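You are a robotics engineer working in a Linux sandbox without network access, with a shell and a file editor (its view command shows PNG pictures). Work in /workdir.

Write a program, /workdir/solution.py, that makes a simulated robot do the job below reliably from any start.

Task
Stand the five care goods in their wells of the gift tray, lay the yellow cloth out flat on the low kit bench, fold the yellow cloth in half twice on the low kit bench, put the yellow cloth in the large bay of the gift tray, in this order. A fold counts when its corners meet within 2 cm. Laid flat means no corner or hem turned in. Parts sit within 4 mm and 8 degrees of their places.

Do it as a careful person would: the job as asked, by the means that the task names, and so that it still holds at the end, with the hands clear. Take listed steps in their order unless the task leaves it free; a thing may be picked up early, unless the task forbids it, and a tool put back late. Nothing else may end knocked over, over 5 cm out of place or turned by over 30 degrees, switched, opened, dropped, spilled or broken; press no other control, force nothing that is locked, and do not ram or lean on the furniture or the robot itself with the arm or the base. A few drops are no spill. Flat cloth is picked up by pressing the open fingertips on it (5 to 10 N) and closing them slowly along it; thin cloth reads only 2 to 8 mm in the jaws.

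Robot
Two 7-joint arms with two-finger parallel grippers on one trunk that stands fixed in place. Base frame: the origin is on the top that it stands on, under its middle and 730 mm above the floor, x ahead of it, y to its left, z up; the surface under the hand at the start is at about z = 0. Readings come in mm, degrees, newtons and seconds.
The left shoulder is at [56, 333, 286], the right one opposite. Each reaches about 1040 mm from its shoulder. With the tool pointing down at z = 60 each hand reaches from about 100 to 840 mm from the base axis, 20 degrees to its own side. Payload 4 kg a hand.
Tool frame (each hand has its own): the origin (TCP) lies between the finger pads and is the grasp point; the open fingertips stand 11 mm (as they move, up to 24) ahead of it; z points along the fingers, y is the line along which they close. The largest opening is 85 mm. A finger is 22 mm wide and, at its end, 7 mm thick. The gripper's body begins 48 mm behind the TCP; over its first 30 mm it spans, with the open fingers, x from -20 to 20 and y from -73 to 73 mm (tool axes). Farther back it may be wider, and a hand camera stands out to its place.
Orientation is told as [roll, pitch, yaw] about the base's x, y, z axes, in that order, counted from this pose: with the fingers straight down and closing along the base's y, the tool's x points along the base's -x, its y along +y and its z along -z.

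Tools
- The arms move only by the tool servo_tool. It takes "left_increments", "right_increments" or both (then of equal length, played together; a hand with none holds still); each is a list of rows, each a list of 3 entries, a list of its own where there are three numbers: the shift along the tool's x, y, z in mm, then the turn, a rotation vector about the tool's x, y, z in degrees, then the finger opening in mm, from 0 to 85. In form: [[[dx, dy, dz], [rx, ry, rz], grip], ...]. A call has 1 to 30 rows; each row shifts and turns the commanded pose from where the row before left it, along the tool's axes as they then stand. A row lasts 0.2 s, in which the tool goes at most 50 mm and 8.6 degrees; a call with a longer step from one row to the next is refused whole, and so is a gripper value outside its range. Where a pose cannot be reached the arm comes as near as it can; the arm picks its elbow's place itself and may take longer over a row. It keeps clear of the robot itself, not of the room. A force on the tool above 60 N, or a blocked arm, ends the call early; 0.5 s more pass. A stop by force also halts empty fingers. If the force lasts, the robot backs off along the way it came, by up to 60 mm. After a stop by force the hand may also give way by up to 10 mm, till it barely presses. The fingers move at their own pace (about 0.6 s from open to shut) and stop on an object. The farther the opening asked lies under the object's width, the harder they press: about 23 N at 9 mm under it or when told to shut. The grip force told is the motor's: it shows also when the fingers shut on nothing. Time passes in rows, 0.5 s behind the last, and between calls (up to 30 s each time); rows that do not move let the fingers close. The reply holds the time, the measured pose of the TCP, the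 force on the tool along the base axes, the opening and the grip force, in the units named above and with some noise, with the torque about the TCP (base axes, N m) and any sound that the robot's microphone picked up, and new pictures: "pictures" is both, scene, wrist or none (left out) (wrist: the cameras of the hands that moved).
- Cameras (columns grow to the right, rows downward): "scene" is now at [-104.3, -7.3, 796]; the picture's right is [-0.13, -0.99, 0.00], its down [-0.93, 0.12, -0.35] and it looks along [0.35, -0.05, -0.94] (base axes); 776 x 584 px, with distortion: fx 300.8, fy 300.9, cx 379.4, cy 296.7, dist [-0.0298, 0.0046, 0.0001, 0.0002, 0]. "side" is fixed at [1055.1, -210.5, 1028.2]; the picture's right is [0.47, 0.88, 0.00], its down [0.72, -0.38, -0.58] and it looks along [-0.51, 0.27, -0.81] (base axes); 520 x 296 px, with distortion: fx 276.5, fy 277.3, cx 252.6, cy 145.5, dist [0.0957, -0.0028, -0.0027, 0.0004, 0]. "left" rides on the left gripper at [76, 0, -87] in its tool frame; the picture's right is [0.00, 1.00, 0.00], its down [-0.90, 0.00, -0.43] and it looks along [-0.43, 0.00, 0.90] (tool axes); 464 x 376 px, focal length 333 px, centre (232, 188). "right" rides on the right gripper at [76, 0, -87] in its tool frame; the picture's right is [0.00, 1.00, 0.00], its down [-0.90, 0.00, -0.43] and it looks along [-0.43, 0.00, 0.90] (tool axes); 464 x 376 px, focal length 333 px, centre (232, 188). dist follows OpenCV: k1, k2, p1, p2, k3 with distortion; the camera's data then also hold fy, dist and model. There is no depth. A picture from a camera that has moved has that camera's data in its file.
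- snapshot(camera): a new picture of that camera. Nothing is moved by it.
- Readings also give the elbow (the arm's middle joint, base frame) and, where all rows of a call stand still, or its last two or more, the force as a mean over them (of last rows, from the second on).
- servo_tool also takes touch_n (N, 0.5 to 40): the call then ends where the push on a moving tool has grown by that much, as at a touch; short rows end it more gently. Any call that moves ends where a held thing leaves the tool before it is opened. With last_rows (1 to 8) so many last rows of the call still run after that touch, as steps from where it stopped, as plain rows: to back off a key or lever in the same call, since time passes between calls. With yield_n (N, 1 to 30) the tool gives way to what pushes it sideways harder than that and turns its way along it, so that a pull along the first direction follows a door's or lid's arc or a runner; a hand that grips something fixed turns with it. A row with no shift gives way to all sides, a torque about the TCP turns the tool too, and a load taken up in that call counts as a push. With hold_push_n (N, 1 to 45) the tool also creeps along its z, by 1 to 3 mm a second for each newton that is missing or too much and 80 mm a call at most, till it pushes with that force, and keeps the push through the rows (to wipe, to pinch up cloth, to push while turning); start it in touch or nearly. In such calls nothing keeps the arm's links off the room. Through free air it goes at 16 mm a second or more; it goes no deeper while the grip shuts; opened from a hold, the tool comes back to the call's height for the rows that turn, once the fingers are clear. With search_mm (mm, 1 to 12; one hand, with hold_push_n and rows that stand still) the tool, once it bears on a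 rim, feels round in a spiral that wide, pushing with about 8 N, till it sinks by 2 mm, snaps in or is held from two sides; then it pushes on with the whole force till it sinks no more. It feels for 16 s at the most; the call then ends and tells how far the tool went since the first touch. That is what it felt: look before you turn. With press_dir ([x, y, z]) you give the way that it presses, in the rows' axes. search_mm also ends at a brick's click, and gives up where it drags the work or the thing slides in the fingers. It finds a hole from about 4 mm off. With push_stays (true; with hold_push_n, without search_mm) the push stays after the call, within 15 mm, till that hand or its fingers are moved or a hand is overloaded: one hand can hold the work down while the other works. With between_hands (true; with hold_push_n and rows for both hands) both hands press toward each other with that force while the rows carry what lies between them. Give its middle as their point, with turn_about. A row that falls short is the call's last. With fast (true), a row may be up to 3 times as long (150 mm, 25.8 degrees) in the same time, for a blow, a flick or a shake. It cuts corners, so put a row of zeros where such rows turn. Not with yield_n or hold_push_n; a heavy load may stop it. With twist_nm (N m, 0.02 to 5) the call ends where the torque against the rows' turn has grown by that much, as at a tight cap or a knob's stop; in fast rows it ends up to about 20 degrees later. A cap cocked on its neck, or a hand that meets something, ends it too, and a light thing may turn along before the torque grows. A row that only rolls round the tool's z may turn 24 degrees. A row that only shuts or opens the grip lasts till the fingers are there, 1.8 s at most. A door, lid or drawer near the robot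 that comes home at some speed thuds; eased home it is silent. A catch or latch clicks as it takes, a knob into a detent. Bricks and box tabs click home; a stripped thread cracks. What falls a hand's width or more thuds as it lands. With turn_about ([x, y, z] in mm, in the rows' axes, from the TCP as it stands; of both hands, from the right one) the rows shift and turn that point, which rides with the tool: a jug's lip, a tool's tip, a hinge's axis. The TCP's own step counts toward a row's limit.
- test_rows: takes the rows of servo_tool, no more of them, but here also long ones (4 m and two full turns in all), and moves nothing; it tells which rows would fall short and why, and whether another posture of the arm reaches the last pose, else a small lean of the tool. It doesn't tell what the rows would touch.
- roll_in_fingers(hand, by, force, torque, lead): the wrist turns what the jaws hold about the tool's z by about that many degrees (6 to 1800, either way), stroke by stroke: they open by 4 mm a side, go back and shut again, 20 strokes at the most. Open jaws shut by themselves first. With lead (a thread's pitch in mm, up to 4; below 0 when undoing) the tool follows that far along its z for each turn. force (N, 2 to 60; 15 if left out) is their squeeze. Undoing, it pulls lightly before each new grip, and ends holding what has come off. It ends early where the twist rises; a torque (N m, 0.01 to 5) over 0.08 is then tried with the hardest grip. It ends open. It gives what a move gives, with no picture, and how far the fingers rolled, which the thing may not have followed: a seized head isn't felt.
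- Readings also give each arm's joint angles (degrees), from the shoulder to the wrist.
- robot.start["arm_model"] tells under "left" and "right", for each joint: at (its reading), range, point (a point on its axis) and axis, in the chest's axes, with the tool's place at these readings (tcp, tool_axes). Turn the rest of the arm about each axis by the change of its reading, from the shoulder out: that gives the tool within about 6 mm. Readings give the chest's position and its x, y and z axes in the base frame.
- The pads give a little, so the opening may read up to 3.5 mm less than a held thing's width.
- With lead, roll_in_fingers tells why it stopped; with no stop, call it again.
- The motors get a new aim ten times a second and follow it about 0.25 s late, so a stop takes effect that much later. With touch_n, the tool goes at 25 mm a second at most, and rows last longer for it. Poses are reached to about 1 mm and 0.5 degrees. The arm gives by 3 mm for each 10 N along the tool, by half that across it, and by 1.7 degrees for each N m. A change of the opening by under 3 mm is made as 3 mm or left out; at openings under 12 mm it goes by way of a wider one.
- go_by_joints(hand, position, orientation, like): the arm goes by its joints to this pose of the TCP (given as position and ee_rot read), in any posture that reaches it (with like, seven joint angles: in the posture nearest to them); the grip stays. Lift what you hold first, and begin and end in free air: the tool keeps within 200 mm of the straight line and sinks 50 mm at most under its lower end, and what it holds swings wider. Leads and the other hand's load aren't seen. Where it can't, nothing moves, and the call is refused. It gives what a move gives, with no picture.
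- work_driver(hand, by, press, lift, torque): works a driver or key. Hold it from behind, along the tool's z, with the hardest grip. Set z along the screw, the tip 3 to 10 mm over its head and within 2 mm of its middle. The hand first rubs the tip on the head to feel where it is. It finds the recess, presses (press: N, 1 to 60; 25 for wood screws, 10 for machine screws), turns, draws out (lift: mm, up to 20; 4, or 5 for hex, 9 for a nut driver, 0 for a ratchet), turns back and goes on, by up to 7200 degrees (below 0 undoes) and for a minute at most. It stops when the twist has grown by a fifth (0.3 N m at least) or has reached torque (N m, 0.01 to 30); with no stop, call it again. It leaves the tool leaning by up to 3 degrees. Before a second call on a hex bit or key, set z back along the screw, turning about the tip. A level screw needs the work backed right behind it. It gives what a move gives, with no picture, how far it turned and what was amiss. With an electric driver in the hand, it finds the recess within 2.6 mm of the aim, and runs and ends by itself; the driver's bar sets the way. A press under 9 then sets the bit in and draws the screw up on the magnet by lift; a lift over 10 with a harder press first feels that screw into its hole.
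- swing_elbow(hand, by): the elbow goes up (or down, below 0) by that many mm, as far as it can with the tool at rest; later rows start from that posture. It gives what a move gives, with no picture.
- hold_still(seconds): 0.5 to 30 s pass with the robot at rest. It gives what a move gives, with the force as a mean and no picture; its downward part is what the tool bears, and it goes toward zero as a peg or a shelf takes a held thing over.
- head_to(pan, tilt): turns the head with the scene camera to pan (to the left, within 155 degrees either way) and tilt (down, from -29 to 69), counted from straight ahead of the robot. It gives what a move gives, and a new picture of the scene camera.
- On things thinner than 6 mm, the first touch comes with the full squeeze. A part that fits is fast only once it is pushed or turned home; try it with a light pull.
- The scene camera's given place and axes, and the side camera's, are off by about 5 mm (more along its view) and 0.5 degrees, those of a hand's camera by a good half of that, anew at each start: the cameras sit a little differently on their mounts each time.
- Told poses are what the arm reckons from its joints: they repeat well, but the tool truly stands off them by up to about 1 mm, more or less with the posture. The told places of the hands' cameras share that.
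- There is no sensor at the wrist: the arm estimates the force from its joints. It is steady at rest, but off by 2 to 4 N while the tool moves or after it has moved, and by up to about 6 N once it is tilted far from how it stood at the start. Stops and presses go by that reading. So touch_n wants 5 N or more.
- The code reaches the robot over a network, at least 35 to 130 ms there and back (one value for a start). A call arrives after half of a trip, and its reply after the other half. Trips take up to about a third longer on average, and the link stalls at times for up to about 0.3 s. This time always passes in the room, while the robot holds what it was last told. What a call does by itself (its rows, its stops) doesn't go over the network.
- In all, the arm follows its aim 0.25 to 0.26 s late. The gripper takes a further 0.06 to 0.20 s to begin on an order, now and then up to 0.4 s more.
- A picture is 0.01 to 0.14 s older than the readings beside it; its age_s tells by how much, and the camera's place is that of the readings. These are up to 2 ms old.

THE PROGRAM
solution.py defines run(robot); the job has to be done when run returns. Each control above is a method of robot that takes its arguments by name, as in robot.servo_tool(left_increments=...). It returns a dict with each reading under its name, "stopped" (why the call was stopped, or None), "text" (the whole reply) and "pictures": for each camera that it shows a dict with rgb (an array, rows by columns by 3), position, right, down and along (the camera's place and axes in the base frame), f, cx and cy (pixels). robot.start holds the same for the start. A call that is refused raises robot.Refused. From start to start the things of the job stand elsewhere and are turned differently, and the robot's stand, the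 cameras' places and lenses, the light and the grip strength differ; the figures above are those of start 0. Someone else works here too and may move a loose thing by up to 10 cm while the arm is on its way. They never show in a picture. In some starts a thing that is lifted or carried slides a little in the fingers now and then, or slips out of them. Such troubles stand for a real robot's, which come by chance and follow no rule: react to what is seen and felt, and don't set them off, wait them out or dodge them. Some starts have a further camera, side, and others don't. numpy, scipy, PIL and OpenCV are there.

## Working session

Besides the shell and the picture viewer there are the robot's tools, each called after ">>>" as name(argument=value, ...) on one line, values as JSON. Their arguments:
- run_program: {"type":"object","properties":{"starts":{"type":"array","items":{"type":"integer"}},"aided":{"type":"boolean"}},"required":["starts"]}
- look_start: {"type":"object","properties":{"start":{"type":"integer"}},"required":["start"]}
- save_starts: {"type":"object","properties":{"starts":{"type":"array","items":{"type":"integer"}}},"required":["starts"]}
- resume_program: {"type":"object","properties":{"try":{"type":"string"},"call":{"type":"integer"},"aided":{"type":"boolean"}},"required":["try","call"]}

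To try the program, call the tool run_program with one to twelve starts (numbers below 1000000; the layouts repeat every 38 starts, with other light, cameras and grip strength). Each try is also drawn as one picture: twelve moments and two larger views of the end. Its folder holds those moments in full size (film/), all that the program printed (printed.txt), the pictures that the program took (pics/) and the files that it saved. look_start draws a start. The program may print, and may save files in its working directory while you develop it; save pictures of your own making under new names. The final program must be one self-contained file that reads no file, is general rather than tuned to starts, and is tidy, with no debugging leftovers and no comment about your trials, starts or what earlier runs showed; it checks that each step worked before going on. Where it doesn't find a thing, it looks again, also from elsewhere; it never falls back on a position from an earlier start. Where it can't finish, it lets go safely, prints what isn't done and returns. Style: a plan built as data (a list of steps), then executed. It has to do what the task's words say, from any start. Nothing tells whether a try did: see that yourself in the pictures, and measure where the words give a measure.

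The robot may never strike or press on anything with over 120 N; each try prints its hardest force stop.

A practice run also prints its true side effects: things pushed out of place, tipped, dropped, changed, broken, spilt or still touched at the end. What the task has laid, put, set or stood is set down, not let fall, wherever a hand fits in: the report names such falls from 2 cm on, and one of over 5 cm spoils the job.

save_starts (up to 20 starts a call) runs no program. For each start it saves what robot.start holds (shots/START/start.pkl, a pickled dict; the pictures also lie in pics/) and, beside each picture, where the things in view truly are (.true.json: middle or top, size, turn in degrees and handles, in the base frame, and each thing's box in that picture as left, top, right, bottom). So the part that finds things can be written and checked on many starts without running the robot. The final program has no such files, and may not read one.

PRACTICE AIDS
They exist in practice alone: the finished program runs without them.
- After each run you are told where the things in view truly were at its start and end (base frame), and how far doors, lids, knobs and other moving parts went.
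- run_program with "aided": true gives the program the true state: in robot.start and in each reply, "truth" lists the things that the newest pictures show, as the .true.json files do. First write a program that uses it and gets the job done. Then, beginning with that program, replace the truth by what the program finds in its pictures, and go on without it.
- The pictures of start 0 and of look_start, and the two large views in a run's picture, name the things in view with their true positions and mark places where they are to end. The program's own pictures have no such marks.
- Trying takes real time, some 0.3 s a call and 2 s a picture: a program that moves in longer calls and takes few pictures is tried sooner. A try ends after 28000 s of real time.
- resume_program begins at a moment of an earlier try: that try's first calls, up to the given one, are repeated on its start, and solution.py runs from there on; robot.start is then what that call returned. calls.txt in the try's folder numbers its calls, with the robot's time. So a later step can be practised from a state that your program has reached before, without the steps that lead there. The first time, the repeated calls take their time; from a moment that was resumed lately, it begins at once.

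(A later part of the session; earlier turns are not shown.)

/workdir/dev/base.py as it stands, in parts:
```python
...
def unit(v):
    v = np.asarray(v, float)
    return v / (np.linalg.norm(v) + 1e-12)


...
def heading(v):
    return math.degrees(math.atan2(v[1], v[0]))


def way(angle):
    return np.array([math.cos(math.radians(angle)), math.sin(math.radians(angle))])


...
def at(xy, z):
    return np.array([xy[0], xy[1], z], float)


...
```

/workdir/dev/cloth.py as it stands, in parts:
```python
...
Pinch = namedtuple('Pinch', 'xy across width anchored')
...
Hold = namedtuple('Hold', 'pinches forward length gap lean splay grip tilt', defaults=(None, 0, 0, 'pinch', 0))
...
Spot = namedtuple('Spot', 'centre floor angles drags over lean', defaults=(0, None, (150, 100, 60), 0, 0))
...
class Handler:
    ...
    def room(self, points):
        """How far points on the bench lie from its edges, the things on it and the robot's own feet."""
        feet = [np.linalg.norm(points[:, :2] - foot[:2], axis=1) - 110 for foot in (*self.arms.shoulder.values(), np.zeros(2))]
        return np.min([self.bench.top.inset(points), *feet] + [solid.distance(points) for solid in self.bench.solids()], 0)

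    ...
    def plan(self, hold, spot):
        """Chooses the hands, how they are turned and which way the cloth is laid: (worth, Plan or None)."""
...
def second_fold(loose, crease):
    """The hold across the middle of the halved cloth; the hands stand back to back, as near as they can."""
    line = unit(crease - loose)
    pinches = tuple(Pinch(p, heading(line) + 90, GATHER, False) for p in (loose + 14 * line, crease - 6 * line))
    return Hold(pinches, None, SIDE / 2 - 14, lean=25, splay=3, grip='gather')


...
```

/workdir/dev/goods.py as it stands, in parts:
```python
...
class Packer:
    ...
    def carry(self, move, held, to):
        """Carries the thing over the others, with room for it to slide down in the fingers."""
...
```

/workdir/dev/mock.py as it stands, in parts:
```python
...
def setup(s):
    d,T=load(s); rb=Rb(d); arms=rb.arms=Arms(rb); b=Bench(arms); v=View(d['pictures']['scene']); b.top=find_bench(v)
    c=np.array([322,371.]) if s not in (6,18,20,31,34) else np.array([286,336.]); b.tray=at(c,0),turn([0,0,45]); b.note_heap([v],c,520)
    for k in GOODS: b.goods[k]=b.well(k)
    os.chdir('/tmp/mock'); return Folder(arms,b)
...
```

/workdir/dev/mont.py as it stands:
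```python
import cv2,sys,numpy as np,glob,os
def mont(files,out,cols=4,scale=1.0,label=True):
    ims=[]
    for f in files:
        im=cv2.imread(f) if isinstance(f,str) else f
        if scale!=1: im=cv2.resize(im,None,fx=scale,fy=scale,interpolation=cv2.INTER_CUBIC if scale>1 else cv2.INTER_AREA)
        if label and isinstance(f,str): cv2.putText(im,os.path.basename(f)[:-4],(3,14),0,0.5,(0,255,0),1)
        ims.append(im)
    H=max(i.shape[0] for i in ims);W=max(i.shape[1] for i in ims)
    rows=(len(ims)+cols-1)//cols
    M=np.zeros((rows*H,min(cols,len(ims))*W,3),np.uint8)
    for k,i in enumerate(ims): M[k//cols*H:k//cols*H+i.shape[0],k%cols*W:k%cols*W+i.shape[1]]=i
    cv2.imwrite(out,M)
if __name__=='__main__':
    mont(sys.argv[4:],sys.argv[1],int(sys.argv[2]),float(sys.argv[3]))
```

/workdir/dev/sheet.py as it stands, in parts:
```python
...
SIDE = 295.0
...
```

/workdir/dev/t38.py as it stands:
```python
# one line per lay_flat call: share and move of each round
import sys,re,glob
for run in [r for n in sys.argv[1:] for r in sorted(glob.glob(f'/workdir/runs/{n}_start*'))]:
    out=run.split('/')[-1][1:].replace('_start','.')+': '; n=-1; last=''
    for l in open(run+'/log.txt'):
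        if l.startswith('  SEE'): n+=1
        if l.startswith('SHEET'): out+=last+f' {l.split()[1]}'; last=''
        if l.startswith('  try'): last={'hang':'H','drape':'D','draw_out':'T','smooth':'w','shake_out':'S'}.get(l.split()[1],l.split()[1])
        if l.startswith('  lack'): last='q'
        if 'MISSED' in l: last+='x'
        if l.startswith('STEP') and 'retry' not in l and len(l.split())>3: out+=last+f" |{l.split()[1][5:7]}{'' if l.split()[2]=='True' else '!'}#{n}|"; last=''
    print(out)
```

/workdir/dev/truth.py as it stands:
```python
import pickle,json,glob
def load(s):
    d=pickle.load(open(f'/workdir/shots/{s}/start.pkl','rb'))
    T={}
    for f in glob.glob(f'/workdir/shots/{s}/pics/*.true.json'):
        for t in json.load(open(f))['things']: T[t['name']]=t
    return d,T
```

```bash
cd /workdir/dev; export OMP_NUM_THREADS=1; python3 t41.py 026 027 028 029; python3 t28.py 2 028 029; grep -h "  plan \[" ../runs/029_start1[35]/log.txt | head -20
```

```text
/workdir/runs/026_start25 order? [[567.0, -11.0, 1.0], [283.0, 64.0, 2.0], [277.0, 60.0, 1.0], [566.0, -8.0, 1.0]]
26.14 14,44,26,9      r   76 f1 179 165 -90     low12 d  -2.7 w3.2 =11
26.17 14,50,22,9      r   75 f1 93 165 -90      low03 d  -1.7 w5.1 =12
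26.36 14,46,22,9      r   75 f1 197 165 -90     low12 d  -2.2 w3.2 =11
26.37 14,46,22,9      r   75 f1 197 165 -90     low12 d  -3.1 w2.3 =14
26.5  14,50,22,9      l   75 f1 167 165 90      low01 d  -7.0 w2.4 =19
27.0  14,78,48,9,16   l  165 f1 1 75 -90        low03 d  -6.8 w2.4 =18
27.30 14,58,28,9,8    l   74 f1 105 165 90      low23 d   0.4 w3.0 =18
27.36 14,78,48,9,16   r   75 f1 195 165 -90     low12 d  -0.0 w2.9 =19
27.7  14,58,28,9,8    l  165 f1 103 75 -90      low03 d   0.5 w3.2 =21
28.0  46,22,9,4.5,15  r   75 f1 179 165 -90     low12 d  -3.3 w3.2 =11
28.14 46,22,9,4.5,35  r   75 f1 178 165 -90     low12 d  -2.7 w3.2 =8
28.17 50,22,9,4.5,30  r   75 f1 59 165 -90      low03 d  -2.8 w3.1 =9
28.22 46,22,9,4.5,15  l  166 f1 101 75 -90      low03 d  -2.9 w2.7 =11
28.27 46,22,9,4.5,35  l   75 f1 106 165 90      low23 d   0.4 w3.6 =10
28.30 46,22,9,4.5,35  l   75 f1 105 165 90      low23 d   0.9 w4.4 =12
28.36 46,22,9,4.5,15  r   76 f1 198 165 -90     low12 d  -0.2 w3.5 =12
28.37 46,22,9,4.5,15  r   75 f1 196 165 -90     low12 d  -1.2 w2.7 =11
29.13 46,15,18        r   75 f1 30 165 -90      low12 d  -3.9 w3.2 =12
29.18 44,15,26        r   76 f1 150 165 -90     low12 d   0.0 w3.6 =11
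29.21 46,15,26        r   75 f1 145 165 -90     low12 d  -0.7 w4.0 =15
29.23 44,15,18        l  166 f1 114 75 -90      low03 d  -1.0 w2.8 =11
29.29 44,15,18        r   75 f1 195 165 -90     low12 d  -1.8 w3.0 =11
29.31 44,15,26        l   75 f1 148 165 90      low23 d  -5.7 w3.6 =18
26.0  14,46,22,9      l  165 f1 1 75 -90        low03 d  -7.6 w2.0 =120
26.22 14,46,22,9      l  166 f1 102 75 -90      low03 d  -2.2 w2.0 =97
26.27 14,44,26,9      l   75 f1 106 165 90      low23 d  -0.1 w2.0 =114
26.30 14,44,26,9      l   74 f1 105 165 90      low23 d   0.9 w1.9 =87
27.14 14,58,28,9,8    r   75 f1 178 165 -90     low12 d  -2.8 w2.9 =38
27.17 14,66,36,9,12   r   76 f1 61 165 -90      low03 d  -2.9 w2.7 =39
27.25 14,66,36,9,12   l   75 f1 105 165 90      low23 d   2.8 w1.9 =56
27.27 14,58,28,9,8    l   75 f1 105 165 90      low23 d   0.9 w2.8 =50
27.4  14,66,36,9,12   r   75 f1 152 165 -90     low12 d  -0.7 w2.9 =33
28.25 50,22,9,4.5,30  l   75 f1 104 165 90      low23 d   0.1 w10.0 =122
28.4  50,22,9,4.5,30  r   74 f1 152 165 -90     low12 d   5.0 w12.5 =23
28.5  50,22,9,4.5,30  l   75 f1 166 165 90      low01 d  -5.6 w2.8 =49
28.7  46,22,9,4.5,35  l  165 f1 105 75 -90      low03 d   3.7 w2.8 =28
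29.15 46,15,26        l  166 f1 30 75 -90       low01 d   1.5 w1.9 =256
29.15 46,15,26        l  165 f1 104 75 -90      low01 d  -2.7 w1.9 =258
29.16 44,15,18        l  166 f1 116 75 -90      low03 d  -3.0 w1.9 =262
29.26 46,15,18        l   76 f1 62 165 90       low01 d   1.1 w2.0 =294
29.28 46,15,26        l   74 f1 102 165 90      low23 d  -1.8 w1.9 =274
28.0 14,46,22,9,4.5,15 f1 len 3/-3/-1/-2 lat 0/-6/0/-1 w [3.2,2.4] hang -4/-6/0/-6 end len -9/-8/0/-3 lat -2/-8/0/-3 = 11
28.14 14,46,22,9,4.5,35 f1 len 2/-4/-1/0 lat 0/-4/-2/0 w [3.2,2.1] hang -2/-5/0/-4 end len -7/-5/0/-3 lat 0/-8/-3/-4 = 8
28.17 14,50,22,9,4.5,30 f1 len 4/3/1/-4 lat 0/-2/-1/-1 w [3.1,2.4] hang -5/0/-3/-9 end len -7/0/-1/-6 lat 0/-6/0/-3 = 9
28.22 14,46,22,9,4.5,15 f1 len 1/0/2/-2 lat 0/-3/-6/-6 w [2.7,2.3] hang -5/-1/0/-12 end len -11/-2/0/-7 lat 0/-6/0/-2 = 11
28.25 14,50,22,9,4.5,30 f1 len 1/2/1/1 lat 0/0/0/-3 w [10.4,2.2] hang -44/0/0/-38 end len -60/0/0/-57 lat 0/-106/-99/-12 = 122
28.27 14,46,22,9,4.5,35 f1 len -1/2/0/-2 lat -2/0/-2/-4 w [3.6,2.4] hang -4/0/-1/-6 end len -10/0/0/-3 lat -2/-5/0/-6 = 10
28.30 14,46,22,9,4.5,35 f1 len 0/2/-1/-1 lat -2/0/-2/-4 w [4.4,2.2] hang -6/-1/0/-11 end len -12/-4/0/-7 lat 0/-3/0/-3 = 12
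28.36 14,46,22,9,4.5,15 f1 len -3/-3/1/0 lat 0/-4/-4/-2 w [3.5,1.9] hang -7/-3/0/-7 end len -12/-7/0/-3 lat -1/-7/-2/0 = 12
28.37 14,46,22,9,4.5,15 f1 len 1/-3/0/1 lat -3/-8/-3/0 w [2.7,2.1] hang -5/-5/0/-5 end len -11/-8/0/-2 lat -1/-8/-2/0 = 11
28.4 14,50,22,9,4.5,30 f1 len -1/4/-6/-1 lat -7/-7/0/-2 w [12.5,2.4] hang -6/0/-19/-20 end len -11/0/-16/-15 lat -16/-16/0/-10 = 23
28.5 14,50,22,9,4.5,30 f1 len 2/-1/3/-5 lat 0/-1/-2/-2 w [2.8,2.4] hang -31/-30/0/-42 end len -42/-37/0/-38 lat 0/-9/-25/-5 = 49
28.7 14,46,22,9,4.5,35 f1 len -2/4/-2/-1 lat 0/-4/0/-1 w [2.8,2.4] hang -22/-1/0/-25 end len -26/-5/0/-20 lat 0/-11/-9/-6 = 28
29.13 46,15,18 f1 len -138/-138/-138/-134 lat -9/0/-298/-297 w [3.2,2.4] hang -2/-9/0/-11 end len 0/-6/-3/-10 lat -3/-11/0/-6 = 12
29.13 46,15,18 f1 len 0/-2/4/-1 lat -2/-2/-2/0 w [3.2,2.4] hang -9/-2/0/-11 end len -11/-1/0/-9 lat -6/-7/-3/0 = 12
29.15 46,15,26 f1 len -3/-3/4/1 lat 0/-1/-5/-2 w  hang  end len -245/-242/0/0 lat -1/0/-74/-68 = 256
29.15 46,15,26 f1 len -1/2/-1/1 lat -2/-8/-5/0 w  hang  end len -244/-252/-2/0 lat 0/-3/-62/-57 = 258
29.16 44,15,18 f1 len 1/-1/5/1 lat 0/-2/-10/-4 w  hang  end len -250/-255/0/-11 lat 0/-6/-67/-59 = 262
29.18 44,15,26 f1 len 2/1/-1/0 lat 0/0/-3/-3 w [3.6,2.4] hang -4/-1/0/-6 end len -10/-3/0/-2 lat 0/-4/-2/-3 = 11
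29.19 46,15,18 f1 len -15/-12/-15/-15 lat -299/0/-2/-293 w  hang  end len 0/-362/-217/-156 lat -125/-182/0/-76 = 367
29.21 46,15,26 f1 len 1/-1/0/1 lat 0/0/-3/-1 w [4.0,2.0] hang -4/0/0/-7 end len -10/-4/0/-2 lat 0/-5/-3/-2 = 15
29.23 44,15,18 f1 len 1/2/2/0 lat 0/-6/-6/-1 w [2.8,2.0] hang -4/-2/0/-7 end len -11/-5/0/-3 lat 0/-4/-1/-3 = 11
29.26 46,15,18 f1 len -134/-134/-137/-145 lat -3/-299/-291/0 w  hang  end len 0/-1/-63/-76 lat -285/-287/0/-19 = 294
29.26 46,15,18 f1 len 1/-1/-1/0 lat -11/-4/-2/0 w  hang  end len -280/-270/0/-2 lat -90/-69/0/-2 = 294
29.28 46,15,26 f1 len 0/-1/3/0 lat -3/0/-10/-9 w  hang  end len -259/-261/0/-10 lat -86/-83/0/-5 = 274
29.29 44,15,18 f1 len 1/-3/-1/0 lat -2/-5/-3/0 w [3.0,1.9] hang -5/-5/0/-4 end len -10/-8/0/-2 lat 0/-6/-3/-1 = 11
29.31 44,15,26 f1 len 1/-2/5/-3 lat -2/0/-5/-3 w [3.6,2.4] hang -9/-3/0/-21 end len -13/-5/0/-17 lat 0/-7/-6/-2 = 18
  plan ['left', 'right'] 52 105 90.0
  plan ['right', 'left'] 30 30 -90.0
  plan ['right', 'left'] 31 165 -90
  plan ['right', 'left'] -14 30 -90.0
  plan ['right', 'left'] 30 165 -90
  plan ['right', 'left'] 75 90 -90
  plan ['right', 'left'] 139 135 -90
  plan ['right', 'left'] 33 60 -90
  plan ['right', 'left'] 111 135 -90
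  plan ['right', 'left'] 122 135 -90
  plan ['right', 'left'] 49 45 -90.0
  plan ['right', 'left'] 42 165 -90
  plan ['right', 'left'] 34 30 -90.0
  plan ['right', 'left'] 30 75 -90
  plan ['left', 'right'] 166 180 90
  plan ['left', 'right'] 74 105 90.0
  plan ['left', 'right'] 104 75 -90
  plan ['left', 'right'] 165 180 90
  plan ['right', 'left'] 76 45 -90.0
  plan ['left', 'right'] 46 105 90.0
```

```bash
cd /workdir/runs; for r in 028_start* 029_start*; do awk -v r=$r '/^> part/{p=1} p&&/^> (shut|z40|up)/{s=s" "$2" "$(NF-1)$NF} /^STEP/{if(s)print r,s; s="";p=0}' $r/log.txt; done; cd ../dev; python3 t38.py 029 | cut -c1-260
```

```text
028_start0  shut [3.2,2.4] z40 [3.2,2.4] up [3.2,2.4]
028_start14  shut [3.2,2.1] z40 [3.2,2.1] up [3.2,2.1]
028_start17  shut [3.1,2.4] z40 [3.1,2.4] up [3.1,2.4]
028_start22  shut [2.7,2.3] z40 [2.7,2.3] up [2.7,2.3]
028_start25  shut [10.0,2.2] z40 [10.0,2.2] up [10.4,2.2]
028_start27  shut [3.6,2.4] z40 [3.6,2.4] up [3.6,2.4]
028_start30  shut [4.4,2.2] z40 [4.4,2.2] up [4.4,2.2]
028_start36  shut [3.5,1.9] z40 [3.5,1.9] up [3.5,1.9]
028_start37  shut [2.7,2.1] z40 [2.7,2.1] up [2.7,2.1]
028_start4  shut [12.5,2.4] z40 [12.5,2.4] up [12.5,2.4]
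028_start5  shut [2.8,2.4] z40 [2.8,2.4] up [2.8,2.4]
028_start7  shut [2.8,2.4] z40 [2.8,2.4] up [2.8,2.4]
029_start13  shut [5.6,2.4] z40 [3.2,2.4] up [3.2,2.4]
029_start15  shut [1.9,2.4] z40 [1.9,2.4]
029_start15  shut [1.9,2.4] z40 [1.9,2.4]
029_start16  shut [1.9,1.9] z40 [1.9,1.9]
029_start18  shut [3.6,2.4] z40 [3.6,2.4] up [3.6,2.4]
029_start21  shut [4.0,2.0] z40 [4.0,2.0] up [4.0,2.0]
029_start23  shut [2.8,2.0] z40 [2.8,2.0] up [2.8,2.0]
029_start26  shut [2.0,2.0] z40 [2.0,2.0]
029_start28  shut [1.9,3.5] z40 [1.9,3.5]
029_start29  shut [3.0,1.9] z40 [3.0,1.9] up [3.0,1.9]
029_start31  shut [3.6,2.4] z40 [3.6,2.4] up [3.6,2.4]
29.13:  28T 71H 79H 93q 97q |la#4| 49 |on#5| 48H 96q 98q |la#8| 49 |on#9| 25 |ag!#10| 25D 24D 28T 29Dx 29D 67H 93q 93q 95q |la#20| 49 |on#21|
29.15:  28T 60H 93q 95q 97q |la#4| 49 |on#5|x 43 |ag!#6| 43H 96q |la#8| 49 |on#9|x 42 |ag!#10| 42H 45H 45H 45D 63T 56H 92q 88H 93q 95w 95w 94H 87H 91q |la!#26|
29.16:  25T 41H 93q 95q 96q |la#4| 49 |on#5|x 41 |ag!#6| 41H 41H 74H 93q 91q 95w 95w 96w 96H 92w 97w 97q |la#22| 48 |on!#23| 47H 97q 98q |la#26| 49 |on#27|
29.18:  28T 78H 96q 98q |la#3| 49 |on#4| 25 |ag#5| 25 24 |#7| 25D 33T 33D 28D 22S 29D 30D 29D 26S 20Dx 21D 13D 15S 29T |la!#25|
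29.19:  29T 76H 95q 97q |la#3| 49 |on#4| 49H 47H 46S 17T 19T 20T 21S 35D 43T 43Dx 44D 42S 31D 45H |la!#22|
29.21:  29T 75H 96q 98q |la#3| 49 |on#4| 25 |ag#5| 25D 25D 19S 21D 25T 27T 26D 21D 28T 28D 69H 94q 97q |la#22|
29.23:  27T 41H 92q 95q 96q |la#4| 49 |on#5| 25 |ag#6| 24D 31T 33T 30D 35T 30Dx 31Dx 31S 20D 17D 20D 33T 29H 65H |la!#23|
29.24:  28T 37H 37D 36D 47T 37D 39D 49H 49D 38D 38S 20D 31D 45T |la!#15|
29.26:  27T 40H 94q 98q |la#3| 49 |on#4| 49H 97w 97q |la#7| 49 |on#8|x 48 |ag!#9| 48H 49H 47Sx 47D 46D 28D 33S 25D 38D 27Dx 26S 16D 20D 21D |la!#28|
29.28:  28T 82H 92w 95q 97q |la#5| 49 |on#6|x 42 |ag!#7| 42H 47H 44D 32D 63H 91w 92w 91w 91H 93q 90q 93w 93w 93w |la!#28|
29.29:  28T 83H 96q 97q |la#3| 49 |on#4| 24 |ag#5| 24D 66H 88H 96w 96w 96w 96H 93w 96w 96w 96w 96H 94w 95w |la!#27|
29.31:  29T 37T 57H 87H 87H 88H 93q 93q 95q |la#8| 48 |on!#9| 48H 93q 92q 96q |la#13| 48 |on#14| 25 |ag!#15| 25D 27T 28D 25D 22S 29T 25Dx 26D 31H 84H 84H 80H 74H 77H |la!#32|
```

```bash
cd /workdir/runs; for s in 15 16 28 29 31; do echo == $s; awk '/^SHEET/{a=$2; n=split($0,p," "); t=p[n]; z=""; s=$0; sub(/.*\(/,"",s); gsub(/[][(),]/," ",s); split(s,q," "); z=q[3]"/"q[6]"/"q[9]"/"q[12]} /^ misfit/{ if(a>=90) print a,t,z,$0}' 029_start$s/log.txt | tr -d ',' | sed 's/\.[0-9]\([] ]\)/\1/g' | tail -12; done; cat ../dev/sv.py ../dev/hv.py ../dev/t43.py
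```

```text
== 15
93 0.95) 1/1/1/6  misfit [15 4 4] [1 9 9 1] 0
95 0.97) 5/1/1/6  misfit [4 2 3] [1 5 6 0] 0
97 1.0) 1/1/1/6  misfit [5 1 2] [1 4 4 0] 0
96 0.99) 1/1/1/1  misfit [6 5 3] [4 5 4 4] 0
92 0.94) 1/2/8/2  misfit [8 13 10] [11 4 6 4] 0
93 0.95) 3/2/8/1  misfit [9 9 7] [11 3 11 5] 0
95 0.97) 2/2/2/3  misfit [7 8 6] [11 3 7 3] 1
95 0.97) 2/2/1/4  misfit [11 16 13] [9 4 6 3] 2
94 0.97) 2/2/1/4  misfit [12 16 12] [8 4 6 3] 3
91 0.93) 1/1/1/3  misfit [17 14 11] [12 7 6 5] 5
== 16
96 0.99) 4/3/1/1  misfit [5 3 4] [3 3 4 1] 2
93 0.96) 1/7/1/6  misfit [6 10 8] [5 4 10 6] 0
91 0.93) 1/3/1/7  misfit [9 14 11] [5 4 9 4] 1
95 0.98) 1/4/1/7  misfit [4 12 8] [4 2 10 4] 0
95 0.98) 1/4/1/8  misfit [4 12 8] [3 2 10 4] 1
96 0.98) 1/4/-10/8  misfit [6 14 10] [3 4 8 3] 2
96 0.98) 1/4/-14/8  misfit [5 17 13] [3 4 7 4] 3
92 0.95) 1/1/1/12  misfit [22 9 11] [11 11 2 7] 4
97 0.99) 1/1/1/12  misfit [9 7 6] [6 3 2 6] 0
97 1.0) 1/1/1/10  misfit [9 3 4] [6 4 3 5] 1
97 0.99) 1/1/1/9  misfit [5 6 5] [5 6 4 6] 0
98 1.0) 1/1/1/9  misfit [7 3 2] [4 4 3 4] 1
== 28
92 0.95) 1/1/1/1  misfit [12 14 10] [2 6 16 2] 0
95 0.98) 1/1/1/1  misfit [6 6 7] [2 6 6 4] 0
97 1.0) 1/1/1/2  misfit [5 4 6] [1 3 5 0] 0
91 0.94) 3/1/1/3  misfit [19 24 18] [6 5 7 20] 0
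92 0.95) 3/1/1/3  misfit [15 21 16] [6 5 7 11] 1
91 0.94) 3/1/1/3  misfit [20 21 16] [6 5 7 9] 2
91 0.94) 2/1/1/3  misfit [19 15 12] [8 5 6 12] 3
93 0.96) 1/1/1/1  misfit [16 17 12] [6 4 7 13] 4
90 0.93) 1/1/1/1  misfit [18 17 12] [7 4 8 13] 5
93 0.96) 1/1/1/1  misfit [10 16 13] [3 4 5 14] 0
93 0.96) 1/2/1/1  misfit [12 21 16] [3 4 5 10] 1
93 0.95) 1/1/1/1  misfit [9 19 14] [6 3 5 17] 2
== 29
97 1.0) 1/1/1/2  misfit [6 4 3] [1 6 4 2] 1
96 0.98) 1/1/1/1  misfit [9 26 19] [7 5 5 3] 0
96 0.98) 1/1/1/1  misfit [6 26 18] [4 5 5 4] 1
96 0.98) 1/1/1/1  misfit [6 26 17] [5 6 6 4] 2
96 0.99) 1/1/1/1  misfit [6 26 17] [4 6 5 4] 3
93 0.96) 1/1/1/1  misfit [8 27 17] [5 6 5 6] 4
96 0.98) 1/1/1/1  misfit [7 28 19] [3 5 4 7] 0
96 0.98) 1/1/1/1  misfit [8 27 18] [4 6 5 6] 1
96 0.98) 1/1/1/1  misfit [7 27 18] [4 5 5 7] 2
96 0.98) 1/1/1/1  misfit [7 27 18] [4 5 5 7] 3
94 0.96) 1/1/1/1  misfit [7 25 17] [4 6 5 4] 4
95 0.97) 1/1/1/1  misfit [7 27 19] [4 6 5 5] 5
== 31
93 0.95) 1/1/2/2  misfit [15 3 14] [2 5 8 12] 0
93 0.95) 1/2/2/1  misfit [3 3 5] [2 4 6 4] 1
95 0.98) 1/1/4/2  misfit [2 2 5] [2 4 3 4] 0
93 0.96) 1/1/1/1  misfit [9 6 11] [3 6 5 13] 0
92 0.94) 1/2/1/1  misfit [8 3 3] [3 3 5 6] 1
96 0.99) 1/3/1/1  misfit [3 2 3] [4 2 4 6] 0
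import sys,glob,pickle,re,ast; sys.path.insert(0,'/workdir/dev')
exec(open('/workdir/solution.py').read())
from mont import mont
def log(*a): pass
def sheets(run):
    out=[]
    with open(f'/workdir/runs/{run}/sheets.pkl','rb') as f:
        while True:
            try: out.append(pickle.load(f))
            except EOFError: return out
def mk(d): return Sheet([View(p,d['mount'],t) for p,t in d['views']],d['where'],d.get('floor',0))
def ortho(views,mid,half=230,step=1.8,z=2):
    ch=Chart(mid,half,z,step); im=np.zeros(ch.points.shape[:2]+(3,),'f4')
    for v in views[::-1]:
        uv=v.project(ch.points); k=v.shows(uv); im[k]=sample(v.rgb,uv)[k]
    im=np.ascontiguousarray(im[::-1,::-1,::-1]).astype('u1'); n=len(im)-1
    return im,lambda xy:tuple((n-ch.pixel(xy)).round().astype(int).tolist())
def holds(run):
    out=[];cur=None
    for l in open(f'/workdir/runs/{run}/log.txt'):
        if l.startswith('  SEE'): out.append(None)
        if l.startswith(' HOLD'): cur=l
        if l.startswith('  plan') and 'None' not in l and cur and out: out[-1]=ast.literal_eval(re.search(r'\[\[.*\]\]',cur).group(0)); cur=None
    return out
def draw(run,step=1.8,sel=None):
    ims=[]; H=holds(run)
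    for i,d in enumerate(sheets(run)):
        if sel and i not in sel: continue
        s=mk(d); im,px=ortho(s.views,s.middle if s.share>.04 else d['where'],step=step)
        if d['truth']:
            for k,c in enumerate(d['truth']['own_corners']): cv2.putText(im,str(k),tuple(np.add(px(np.array(c)),(-4,4)).tolist()),0,.4,(255,0,0),1)
        for p in (H[i] if i<len(H) and H[i] else []): cv2.circle(im,px(np.array(p)),4,(0,0,255),1)
        cv2.putText(im,f"{run.split('start')[1]}.{i} {s.share:.2f}",(2,12),0,.45,(0,120,0),1); ims.append(im)
    return ims
if __name__=='__main__':
    from multiprocessing import Pool
    runs=[f'{sys.argv[1]}_start{s}' for s in sys.argv[2:]]
    R=Pool(2).map(draw,runs)
    mont([i for r in R for i in r],'/workdir/dev/a.png',7)
from sv import *
def panel(run,i,half=225,step=1.2):
    d=sheets(run)[i]; sh=mk(d); im,px=ortho(sh.views,sh.middle,half=half,step=step)
    ch=Chart(sh.middle,half,0,step); h=sample(sh.height.astype('f4'),sh.chart.pixel(ch.points))
    hm=cv2.applyColorMap(np.clip((h+3)*10,0,255).astype('u1'),cv2.COLORMAP_TURBO); hm[sample(sh.mask,sh.chart.pixel(ch.points))==0]=0
    hm=np.ascontiguousarray(hm[::-1,::-1])
    if d['truth']:
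        for k,c in enumerate(d['truth']['own_corners']): cv2.circle(im,px(np.array(c)),2,(255,0,0),1)
    cv2.polylines(hm,[np.array([px(c) for c in sh.corners])],True,(255,255,255),1)
    cv2.putText(im,f"{run.split('start')[1]}.{i}",(2,12),0,.45,(0,120,0),1)
    return im,hm
if __name__=='__main__':
    half=float(sys.argv[2]); P=[panel(f'{sys.argv[1]}_start{a.split(".")[0]}',int(a.split(".")[1]),half,half/160) for a in sys.argv[3:]]
    mont([p[0] for p in P]+[p[1] for p in P],'a.png',len(P))
# t43.py RUN s:a-b ... : ortho panels of chosen sheets
from sv import *
from multiprocessing import Pool
def job(a):
    s,r=a.split(':'); i,j=map(int,r.split('-')); return draw(f'{sys.argv[1]}_start{s}',sel=list(range(i,j+1)))
if __name__=='__main__':
    mont([i for r in Pool(2).map(job,sys.argv[2:]) for i in r],'/workdir/dev/a.png',7)
```

```bash
cd /workdir/dev; export OMP_NUM_THREADS=1; python3 hv.py 029 225 15.20 16.14 28.22 29.15 31.30 2>&1 | tail -3; tail -c 1500 ../runs/029_start16/log.txt | head -5; grep -c SHEET ../runs/029_start{15,16,28,29,31}/log.txt
```

```text
.3 6.0 87
   tip [214.1, 57.1] 8 0.7 1.7 4.6 93
SHEET 97 [389.1, -52.2] ([[210, 58, 1], [280, -227, 1], [564, -161, 1], [497, 115, 9]], 0.99)
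 misfit [5.2, 6.6, 5.9] [5.0, 6.2, 4.0, 6.8] 0
  lack 9.2
../runs/029_start15/log.txt:25
../runs/029_start16/log.txt:24
../runs/029_start28/log.txt:21
../runs/029_start29/log.txt:20
../runs/029_start31/log.txt:30
```

View /workdir/dev/a.png

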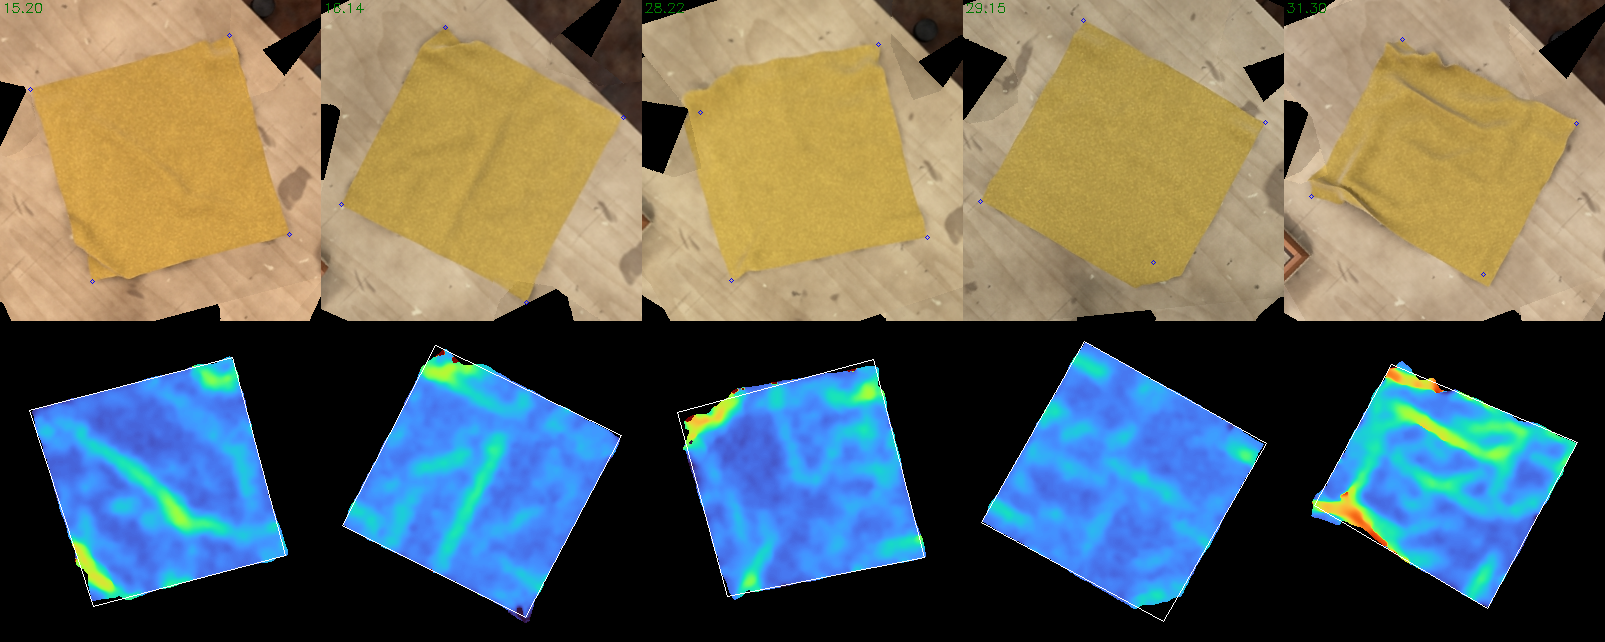

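```bash
cd /workdir/dev; export OMP_NUM_THREADS=1; cp cloth.py cloth_029.py; cat > t44.py <<'E'
from mock import *
sv.log=lambda *a:0
for s in (0,6):
    F=setup(s); print(F.centre, F.room(at(F.centre,0)[None]))
    for a in range(0,360,15):
        end=SIDE/4*way(a); w,p=F.plan(second_fold(F.centre-end,F.centre+end),Spot(F.centre))
        if p: print('crease dir',a,round(w),list(p.pinches)[0],round(p.pick.angle),round(p.lay[0].angle),p.carry.forward)
    for th in range(0,180,15):
        a,b=F.centre+SIDE/2*way(th),F.centre-SIDE/2*way(th); line=unit(b-a); out=[]
        for fw in (th-90,th+90):
            hold=Hold(tuple(Pinch(p,heading(line)+90,40,False) for p in (a+14*line,b-14*line)),fw,SIDE/2-10,lean=25)
            w,p=F.plan(hold,Spot(F.centre,angles=[165])); out.append((round(w),p and (round(p.pick.angle),p.carry.forward)))
        print(th,out)
E
time python3 t44.py; cat ed.py; grep -n "def look" -A32 goods.py
```

```text
[390. -50.] [247.48736339]
crease dir 0 1135 left 180 180 90
crease dir 15 412 right 15 0 90
crease dir 60 558 right 60 90 -90
crease dir 75 930 right 75 90 -90
crease dir 90 1000 right 90 90 -90
crease dir 105 930 right 105 90 -90
crease dir 150 705 right 150 180 90
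crease dir 165 1056 right 165 180 90
crease dir 180 1135 right 180 180 90
crease dir 195 412 left 15 0 90
crease dir 240 569 left 60 90 -90
crease dir 255 930 left 75 90 -90
crease dir 270 1000 left 90 90 -90
crease dir 285 930 left 105 90 -90
crease dir 330 648 left 150 180 90
crease dir 345 1056 left 165 180 90
0 [(871, (180, 90.0)), (1015, (180, -90.0))]
15 [(814, (195, 90.0)), (949, (195, -90.0))]
30 [(434, (30, -90.0)), (0, None)]
45 [(455, (45, -90.0)), (0, None)]
60 [(715, (60, -90.0)), (594, (60, 90.0))]
75 [(752, (75, -90.0)), (645, (75, 90.0))]
90 [(793, (90, -90.0)), (681, (90, 90.0))]
105 [(839, (105, -90.0)), (720, (105, 90.0))]
120 [(891, (120, -90.0)), (764, (120, 90.0))]
135 [(949, (135, -90.0)), (814, (135, 90.0))]
150 [(1015, (150, -90.0)), (871, (150, 90.0))]
165 [(1091, (165, -90.0)), (936, (165, 90.0))]
[400. -50.] [227.68838649]
crease dir 0 401 left 180 180 90
crease dir 15 335 right 15 0 90
crease dir 60 685 right 60 90 -90
crease dir 75 930 right 75 90 -90
crease dir 90 1000 right 90 90 -90
crease dir 105 930 right 105 90 -90
crease dir 150 349 right 150 180 90
crease dir 165 437 right 165 165 90
crease dir 180 406 right 180 165 90
crease dir 195 335 left 15 0 90
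crease dir 240 685 left 60 90 -90
crease dir 255 930 left 75 90 -90
crease dir 270 1000 left 90 90 -90
crease dir 285 930 left 105 90 -90
crease dir 330 349 left 150 180 90
crease dir 345 437 left 165 165 90
0 [(706, (180, 90.0)), (1124, (180, -90.0))]
15 [(660, (195, 90.0)), (1051, (195, -90.0))]
30 [(481, (30, -90.0)), (0, None)]
45 [(504, (45, -90.0)), (0, None)]
60 [(792, (60, -90.0)), (498, (60, 90.0))]
75 [(833, (75, -90.0)), (523, (75, 90.0))]
90 [(879, (90, -90.0)), (552, (90, 90.0))]
105 [(930, (105, -90.0)), (584, (105, 90.0))]
120 [(986, (120, -90.0)), (620, (120, 90.0))]
135 [(1051, (135, -90.0)), (660, (135, 90.0))]
150 [(1124, (150, -90.0)), (706, (150, 90.0))]
165 [(1208, (165, -90.0)), (759, (165, 90.0))]
def sub(f,a,b,n=1):
    f='/workdir/dev/'+f; s=open(f).read(); assert s.count(a)>=1,(f,a); open(f,'w').write(s.replace(a,b) if n==0 else s.replace(a,b,n))
def between(f,a,b,new):
    f='/workdir/dev/'+f; s=open(f).read(); i=s.index(a); j=s.index(b,i) if b else len(s); open(f,'w').write(s[:i]+new+s[j:])
77:    def look(self, target, distance, slant, bearings):
78-        """Pictures of target from several sides; at bearing 0 the camera stands beyond it."""
79-        views, target = [], np.asarray(target, float)
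80-        self.arms.straighten('left')
81-        azimuth = heading(target - self.arms.shoulder['left'])
82-        if self.arms.now['left_joint angles'][6] * self.arms.posture('left', target, rpy(0, 0, azimuth + 180 + bearings[0])).roll < 0:
83-            bearings = bearings[::-1]
84-        for bearing in bearings:
85-            poses = []
86-            for nearer, less, turned in itertools.product((1, 0.85, 0.7), (0, 10, 20), (1, 0.7, 1.3)):
87-                R = rpy(0, 25.5 - slant + less, azimuth + 180 + bearing * turned)
88-                poses.append((target - R @ (nearer * distance * np.array([-0.43, 0, 0.903]) + [76, 0, -87]), R))
89-            pose = max(poses, key=lambda pose: min(self.arms.ease('left', *pose), 3))
90-            p, R = self.arms.pose('left')
91-            self.arms.go({'left': [(at(p, max(p[2], 135)),), (*pose, 85), (None,)]}, pictures='wrist')
92-            if 'left' in self.arms.now['pictures']:
93-                views.append(self.view())
94-        return views
95-
96-    def others(self, without):
97-        return [Solid(*pose, GOODS[name].size, GOODS[name].round) for name, pose in self.goods.items() if name != without]
98-
99-    def solids(self, without=None):
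100-        solids = TRAY.solids(*self.tray) + [s for s in (self.board, self.heap) if s]
101-        if self.board:
102-            solids.append(Solid(at(self.board.p, 14), self.board.R, (32, 32, 10)))
103-        return solids + self.others(without)
104-
105-    def well(self, name):
106-        return compose(self.tray, (np.array([Tray.WELLS[name][0], Tray.ROW, Tray.SEAT + GOODS[name].height / 2]), np.eye(3)))
107-
108-    def seated(self, name):
109-        if name not in self.goods:
real	0m50.765s
user	0m50.295s
sys	0m0.233s
```

```bash
cd /workdir/dev; grep -n "def square" -B32 -A14 cloth_028.py | sed -n 1,75p; grep -h -A3 "  lack" ../runs/028_start*/log.txt | grep lack | tr '\n' ' '; echo; for s in 13 15 16 18 19 21 23 26 28 29 31; do echo -n "$s: "; awk '/STEP lay_flat/{exit} /lack/{printf "%s ",$2}' ../runs/029_start$s/log.txt; echo; done
```

```text
343-    return Hold(pinches, None, SIDE / 2 - 14, lean=25, splay=3, force=force, part=part, level=level)
344-
345-
346-class Folder(Handler):
347-    """Lays the cloth flat, folds it and puts it in the tray."""
348-
349-    def __init__(self, arms, bench):
350-        super().__init__(arms, bench)
351-        self.sheet = self.short = self.crease = self.closed = None
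352-
353-    def hang(self, sheet, a, b, width):
354-        """Hangs the cloth from the hem between two corners and lays it out."""
355-        hold = Hold((hem_pinch(a, 0, width), hem_pinch(b, 1, width)), heading(-left_of(b.point - a.point)), SIDE - 25, SIDE - 2 * width - 7)
356-        spot = Spot(self.centre, drags=(60,))
357-        plan = self.plan(hold, spot)[1]
358-        return bool(plan) and self.relay(hold, spot, plan, 22) is not None
359-
360-    def shake_out(self, xy, across):
361-        """Lifts the cloth by one place till it hangs free and lays it in the middle of the bench."""
362-        hold, spot = Hold((Pinch(xy, across + 90, 44, False),), across, 1.2 * SIDE), Spot(self.centre, drags=(60,), over=60)
363-        plan = self.plan(hold, spot)[1]
364-        return bool(plan) and self.relay(hold, spot, plan, 45) is not None
365-
366-    def draw_out(self, sheet, tip):
367-        return self.tow(tip, self.tow_path(sheet, tip.point + 27 * unit(sum(tip.sides))))
368-
369-    def smooth(self, sheet, tip):
370-        outward = unit(tip.point - sheet.middle)
371-        done = self.tow(tip, [(np.linspace(tip.point - 26 * outward, tip.point + 24 * outward, 4), np.full(4, heading(outward)))])
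372-        self.where = sheet.middle + 30 * outward
373-        return done
374-
375:    def square(self, sheet, allowed):
376-        """Pulls the shorter diagonal of a skewed cloth out; false if it needs none or can't be reached."""
377-        a, b = min(sheet.corners[::2], sheet.corners[1::2], key=lambda ends: np.linalg.norm(ends[0] - ends[1]))
378-        lack = math.sqrt(2) * SIDE - np.linalg.norm(a - b)
379-        log('  lack', lack)
380-        self.short = unit(b - a) if self.short is None else self.short
381-        return lack > allowed and self.stretch(a + 30 * unit(b - a), b + 30 * unit(a - b), lack / 2 + 2)
382-
383-    def moves(self, sheet, stalled):
384-        """What may open the cloth further: (merit, place, action)."""
385-        corners = sorted((tip for tip in sheet.tips if tip.worth > 0.12), key=lambda tip: tip.index)
386-        flaws = {tip.index: sheet.flaw(tip.point) for tip in sheet.tips}
387-        for a, b in itertools.permutations(corners, 2):
388-            chord = b.point - a.point
389-            between = [tip for tip in corners if 0 < (tip.index - a.index) % len(sheet.ring) < (b.index - a.index) % len(sheet.ring)]
  lack 16.4   lack 9.0   lack 12.9   lack 8.8   lack 27.5   lack 8.3   lack 23.5   lack 4.1   lack 14.8   lack 4.0   lack 15.6   lack 2.8   lack 11.2   lack 4.9   lack 17.4   lack 6.1   lack 16.2   lack 3.0   lack 16.8   lack 15.7   lack 24.9   lack 14.5   lack 19.4   lack 6.9   lack 30.7   lack 10.3 
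13: 16.7 9.0 
15: 15.4 18.2 9.5 
16: 28.7 18.2 12.9 
18: 13.1 4.8 
19: 15.4 4.5 
21: 9.8 6.9 
23: 34.1 19.5 10.9 
26: 22.6 4.4 
28: 16.1 7.0 
29: 11.9 4.5 
31: 22.0 28.7 17.1 
```

```bash
cd /workdir/dev; grep -n "def stretch" -A26 cloth_028.py; for s in 15 16 23 31; do echo "== $s"; awk '/STEP lay_flat/{exit} /lack|^SHEET|try|plan wipe/{print}' ../runs/029_start$s/log.txt | tail -9 | cut -c1-150; done
```

```text
318:    def stretch(self, a, b, by):
319-        """Presses on two places and draws them apart; false if the hands can't reach them."""
320-        arms, options = self.arms, []
321-        for ends, *flips in itertools.product(((a, b), (b, a)), *[range(0, 360, 90)] * 2):
322-            poses = {h: (at(xy, 42), rpy(0, 0, heading(a - b) + flip)) for h, xy, flip in zip(HANDS, ends, flips)}
323-            room = clearance(hand_balls(22, 22), list(poses.values()), self.bench.solids()).min() - 15
324-            options.append((min(*(arms.ease(h, *poses[h]) for h in HANDS), arms.apart(*poses.values()) / 2, room), poses))
325-        ease, poses = max(options, key=lambda option: option[0])
326-        log(' HOLD', 1, np.round([a, b]).tolist()); log('  plan stretch', ease)
327-        if ease < 3:
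328-            return False
329-        for hand, (p, R) in poses.items():
330-            here = arms.pose(hand)[0]
331-            arms.go({hand: [(at(here, max(here[2], 135)),), (at(p, 110), R, 22), (p,)]})
332-        self.touch(HANDS)
333-        arms.go({h: [(None,), (arms.pose(h)[0] + at(by * unit(poses[h][0][:2] - (a + b) / 2), 0),)] for h in HANDS}, step=3, hold_push_n=7)
334-        arms.go({h: [raised(arms.pose(h), 15), raised(arms.pose(h), 110)] for h in HANDS}, step=25)
335-        self.where = (a + b) / 2
336-        return True
337-
338-
339-def second_fold(loose, crease):
340-    """The hold across the middle of the halved cloth; the hands stand back to back, as near as they can."""
341-    line, (outer, width, part, force, level) = unit(crease - loose), V2
342-    pinches = tuple(Pinch(p, heading(line) + 90, width, False) for p in (loose + outer * line, crease - 6 * line))
343-    return Hold(pinches, None, SIDE / 2 - 14, lean=25, splay=3, force=force, part=part, level=level)
344-
== 15
  try hang 178
SHEET 93 [389.3, -42.0] ([[346, -239, 1], [584, -96, 1], [444, 155, 1], [194, 6, 6]], 0.95)
  lack 15.4
  plan wipe 14.5
SHEET 95 [390.3, -46.3] ([[338, -249, 5], [585, -98, 1], [442, 160, 1], [196, 4, 6]], 0.97)
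  lack 18.2
  plan wipe 29.5
SHEET 97 [393.1, -47.4] ([[342, -248, 1], [596, -99, 1], [442, 155, 1], [191, 4, 6]], 1.0)
  lack 9.5
== 16
  try hang 153
SHEET 93 [401.8, -51.9] ([[471, 145, 5], [218, 8, 2], [338, -251, 1], [589, -112, 1]], 0.96)
  lack 28.7
  plan wipe 27.8
SHEET 95 [423.8, -57.5] ([[486, 137, 3], [223, 8, 2], [359, -251, 1], [622, -125, 1]], 0.98)
  lack 18.2
  plan wipe 15.3
SHEET 96 [424.2, -55.4] ([[488, 145, 4], [226, 7, 3], [359, -256, 1], [618, -122, 1]], 0.99)
  lack 12.9
== 23
  try hang 152
SHEET 92 [412.2, -52.0] ([[488, 143, 5], [230, 10, 2], [347, -251, 1], [594, -113, 1]], 0.94)
  lack 34.1
  plan wipe 28.4
SHEET 95 [422.0, -57.4] ([[492, 134, 3], [226, 14, 2], [354, -248, 1], [620, -131, 1]], 0.97)
  lack 19.5
  plan wipe 13.7
SHEET 96 [423.1, -55.4] ([[495, 142, 4], [229, 13, 3], [354, -253, 1], [618, -127, 1]], 0.99)
  lack 10.9
== 31
  try hang 195
SHEET 93 [434.0, -36.2] ([[613, 70, 1], [343, 143, 1], [250, -131, 2], [538, -209, 2]], 0.95)
  lack 22.0
  plan wipe 25.7
SHEET 93 [431.9, -23.7] ([[604, 75, 1], [328, 157, 2], [255, -120, 2], [536, -207, 1]], 0.95)
  lack 28.7
  plan wipe 12.7
SHEET 95 [433.3, -22.5] ([[616, 79, 1], [332, 154, 1], [248, -125, 4], [532, -201, 2]], 0.98)
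  lack 17.1
```

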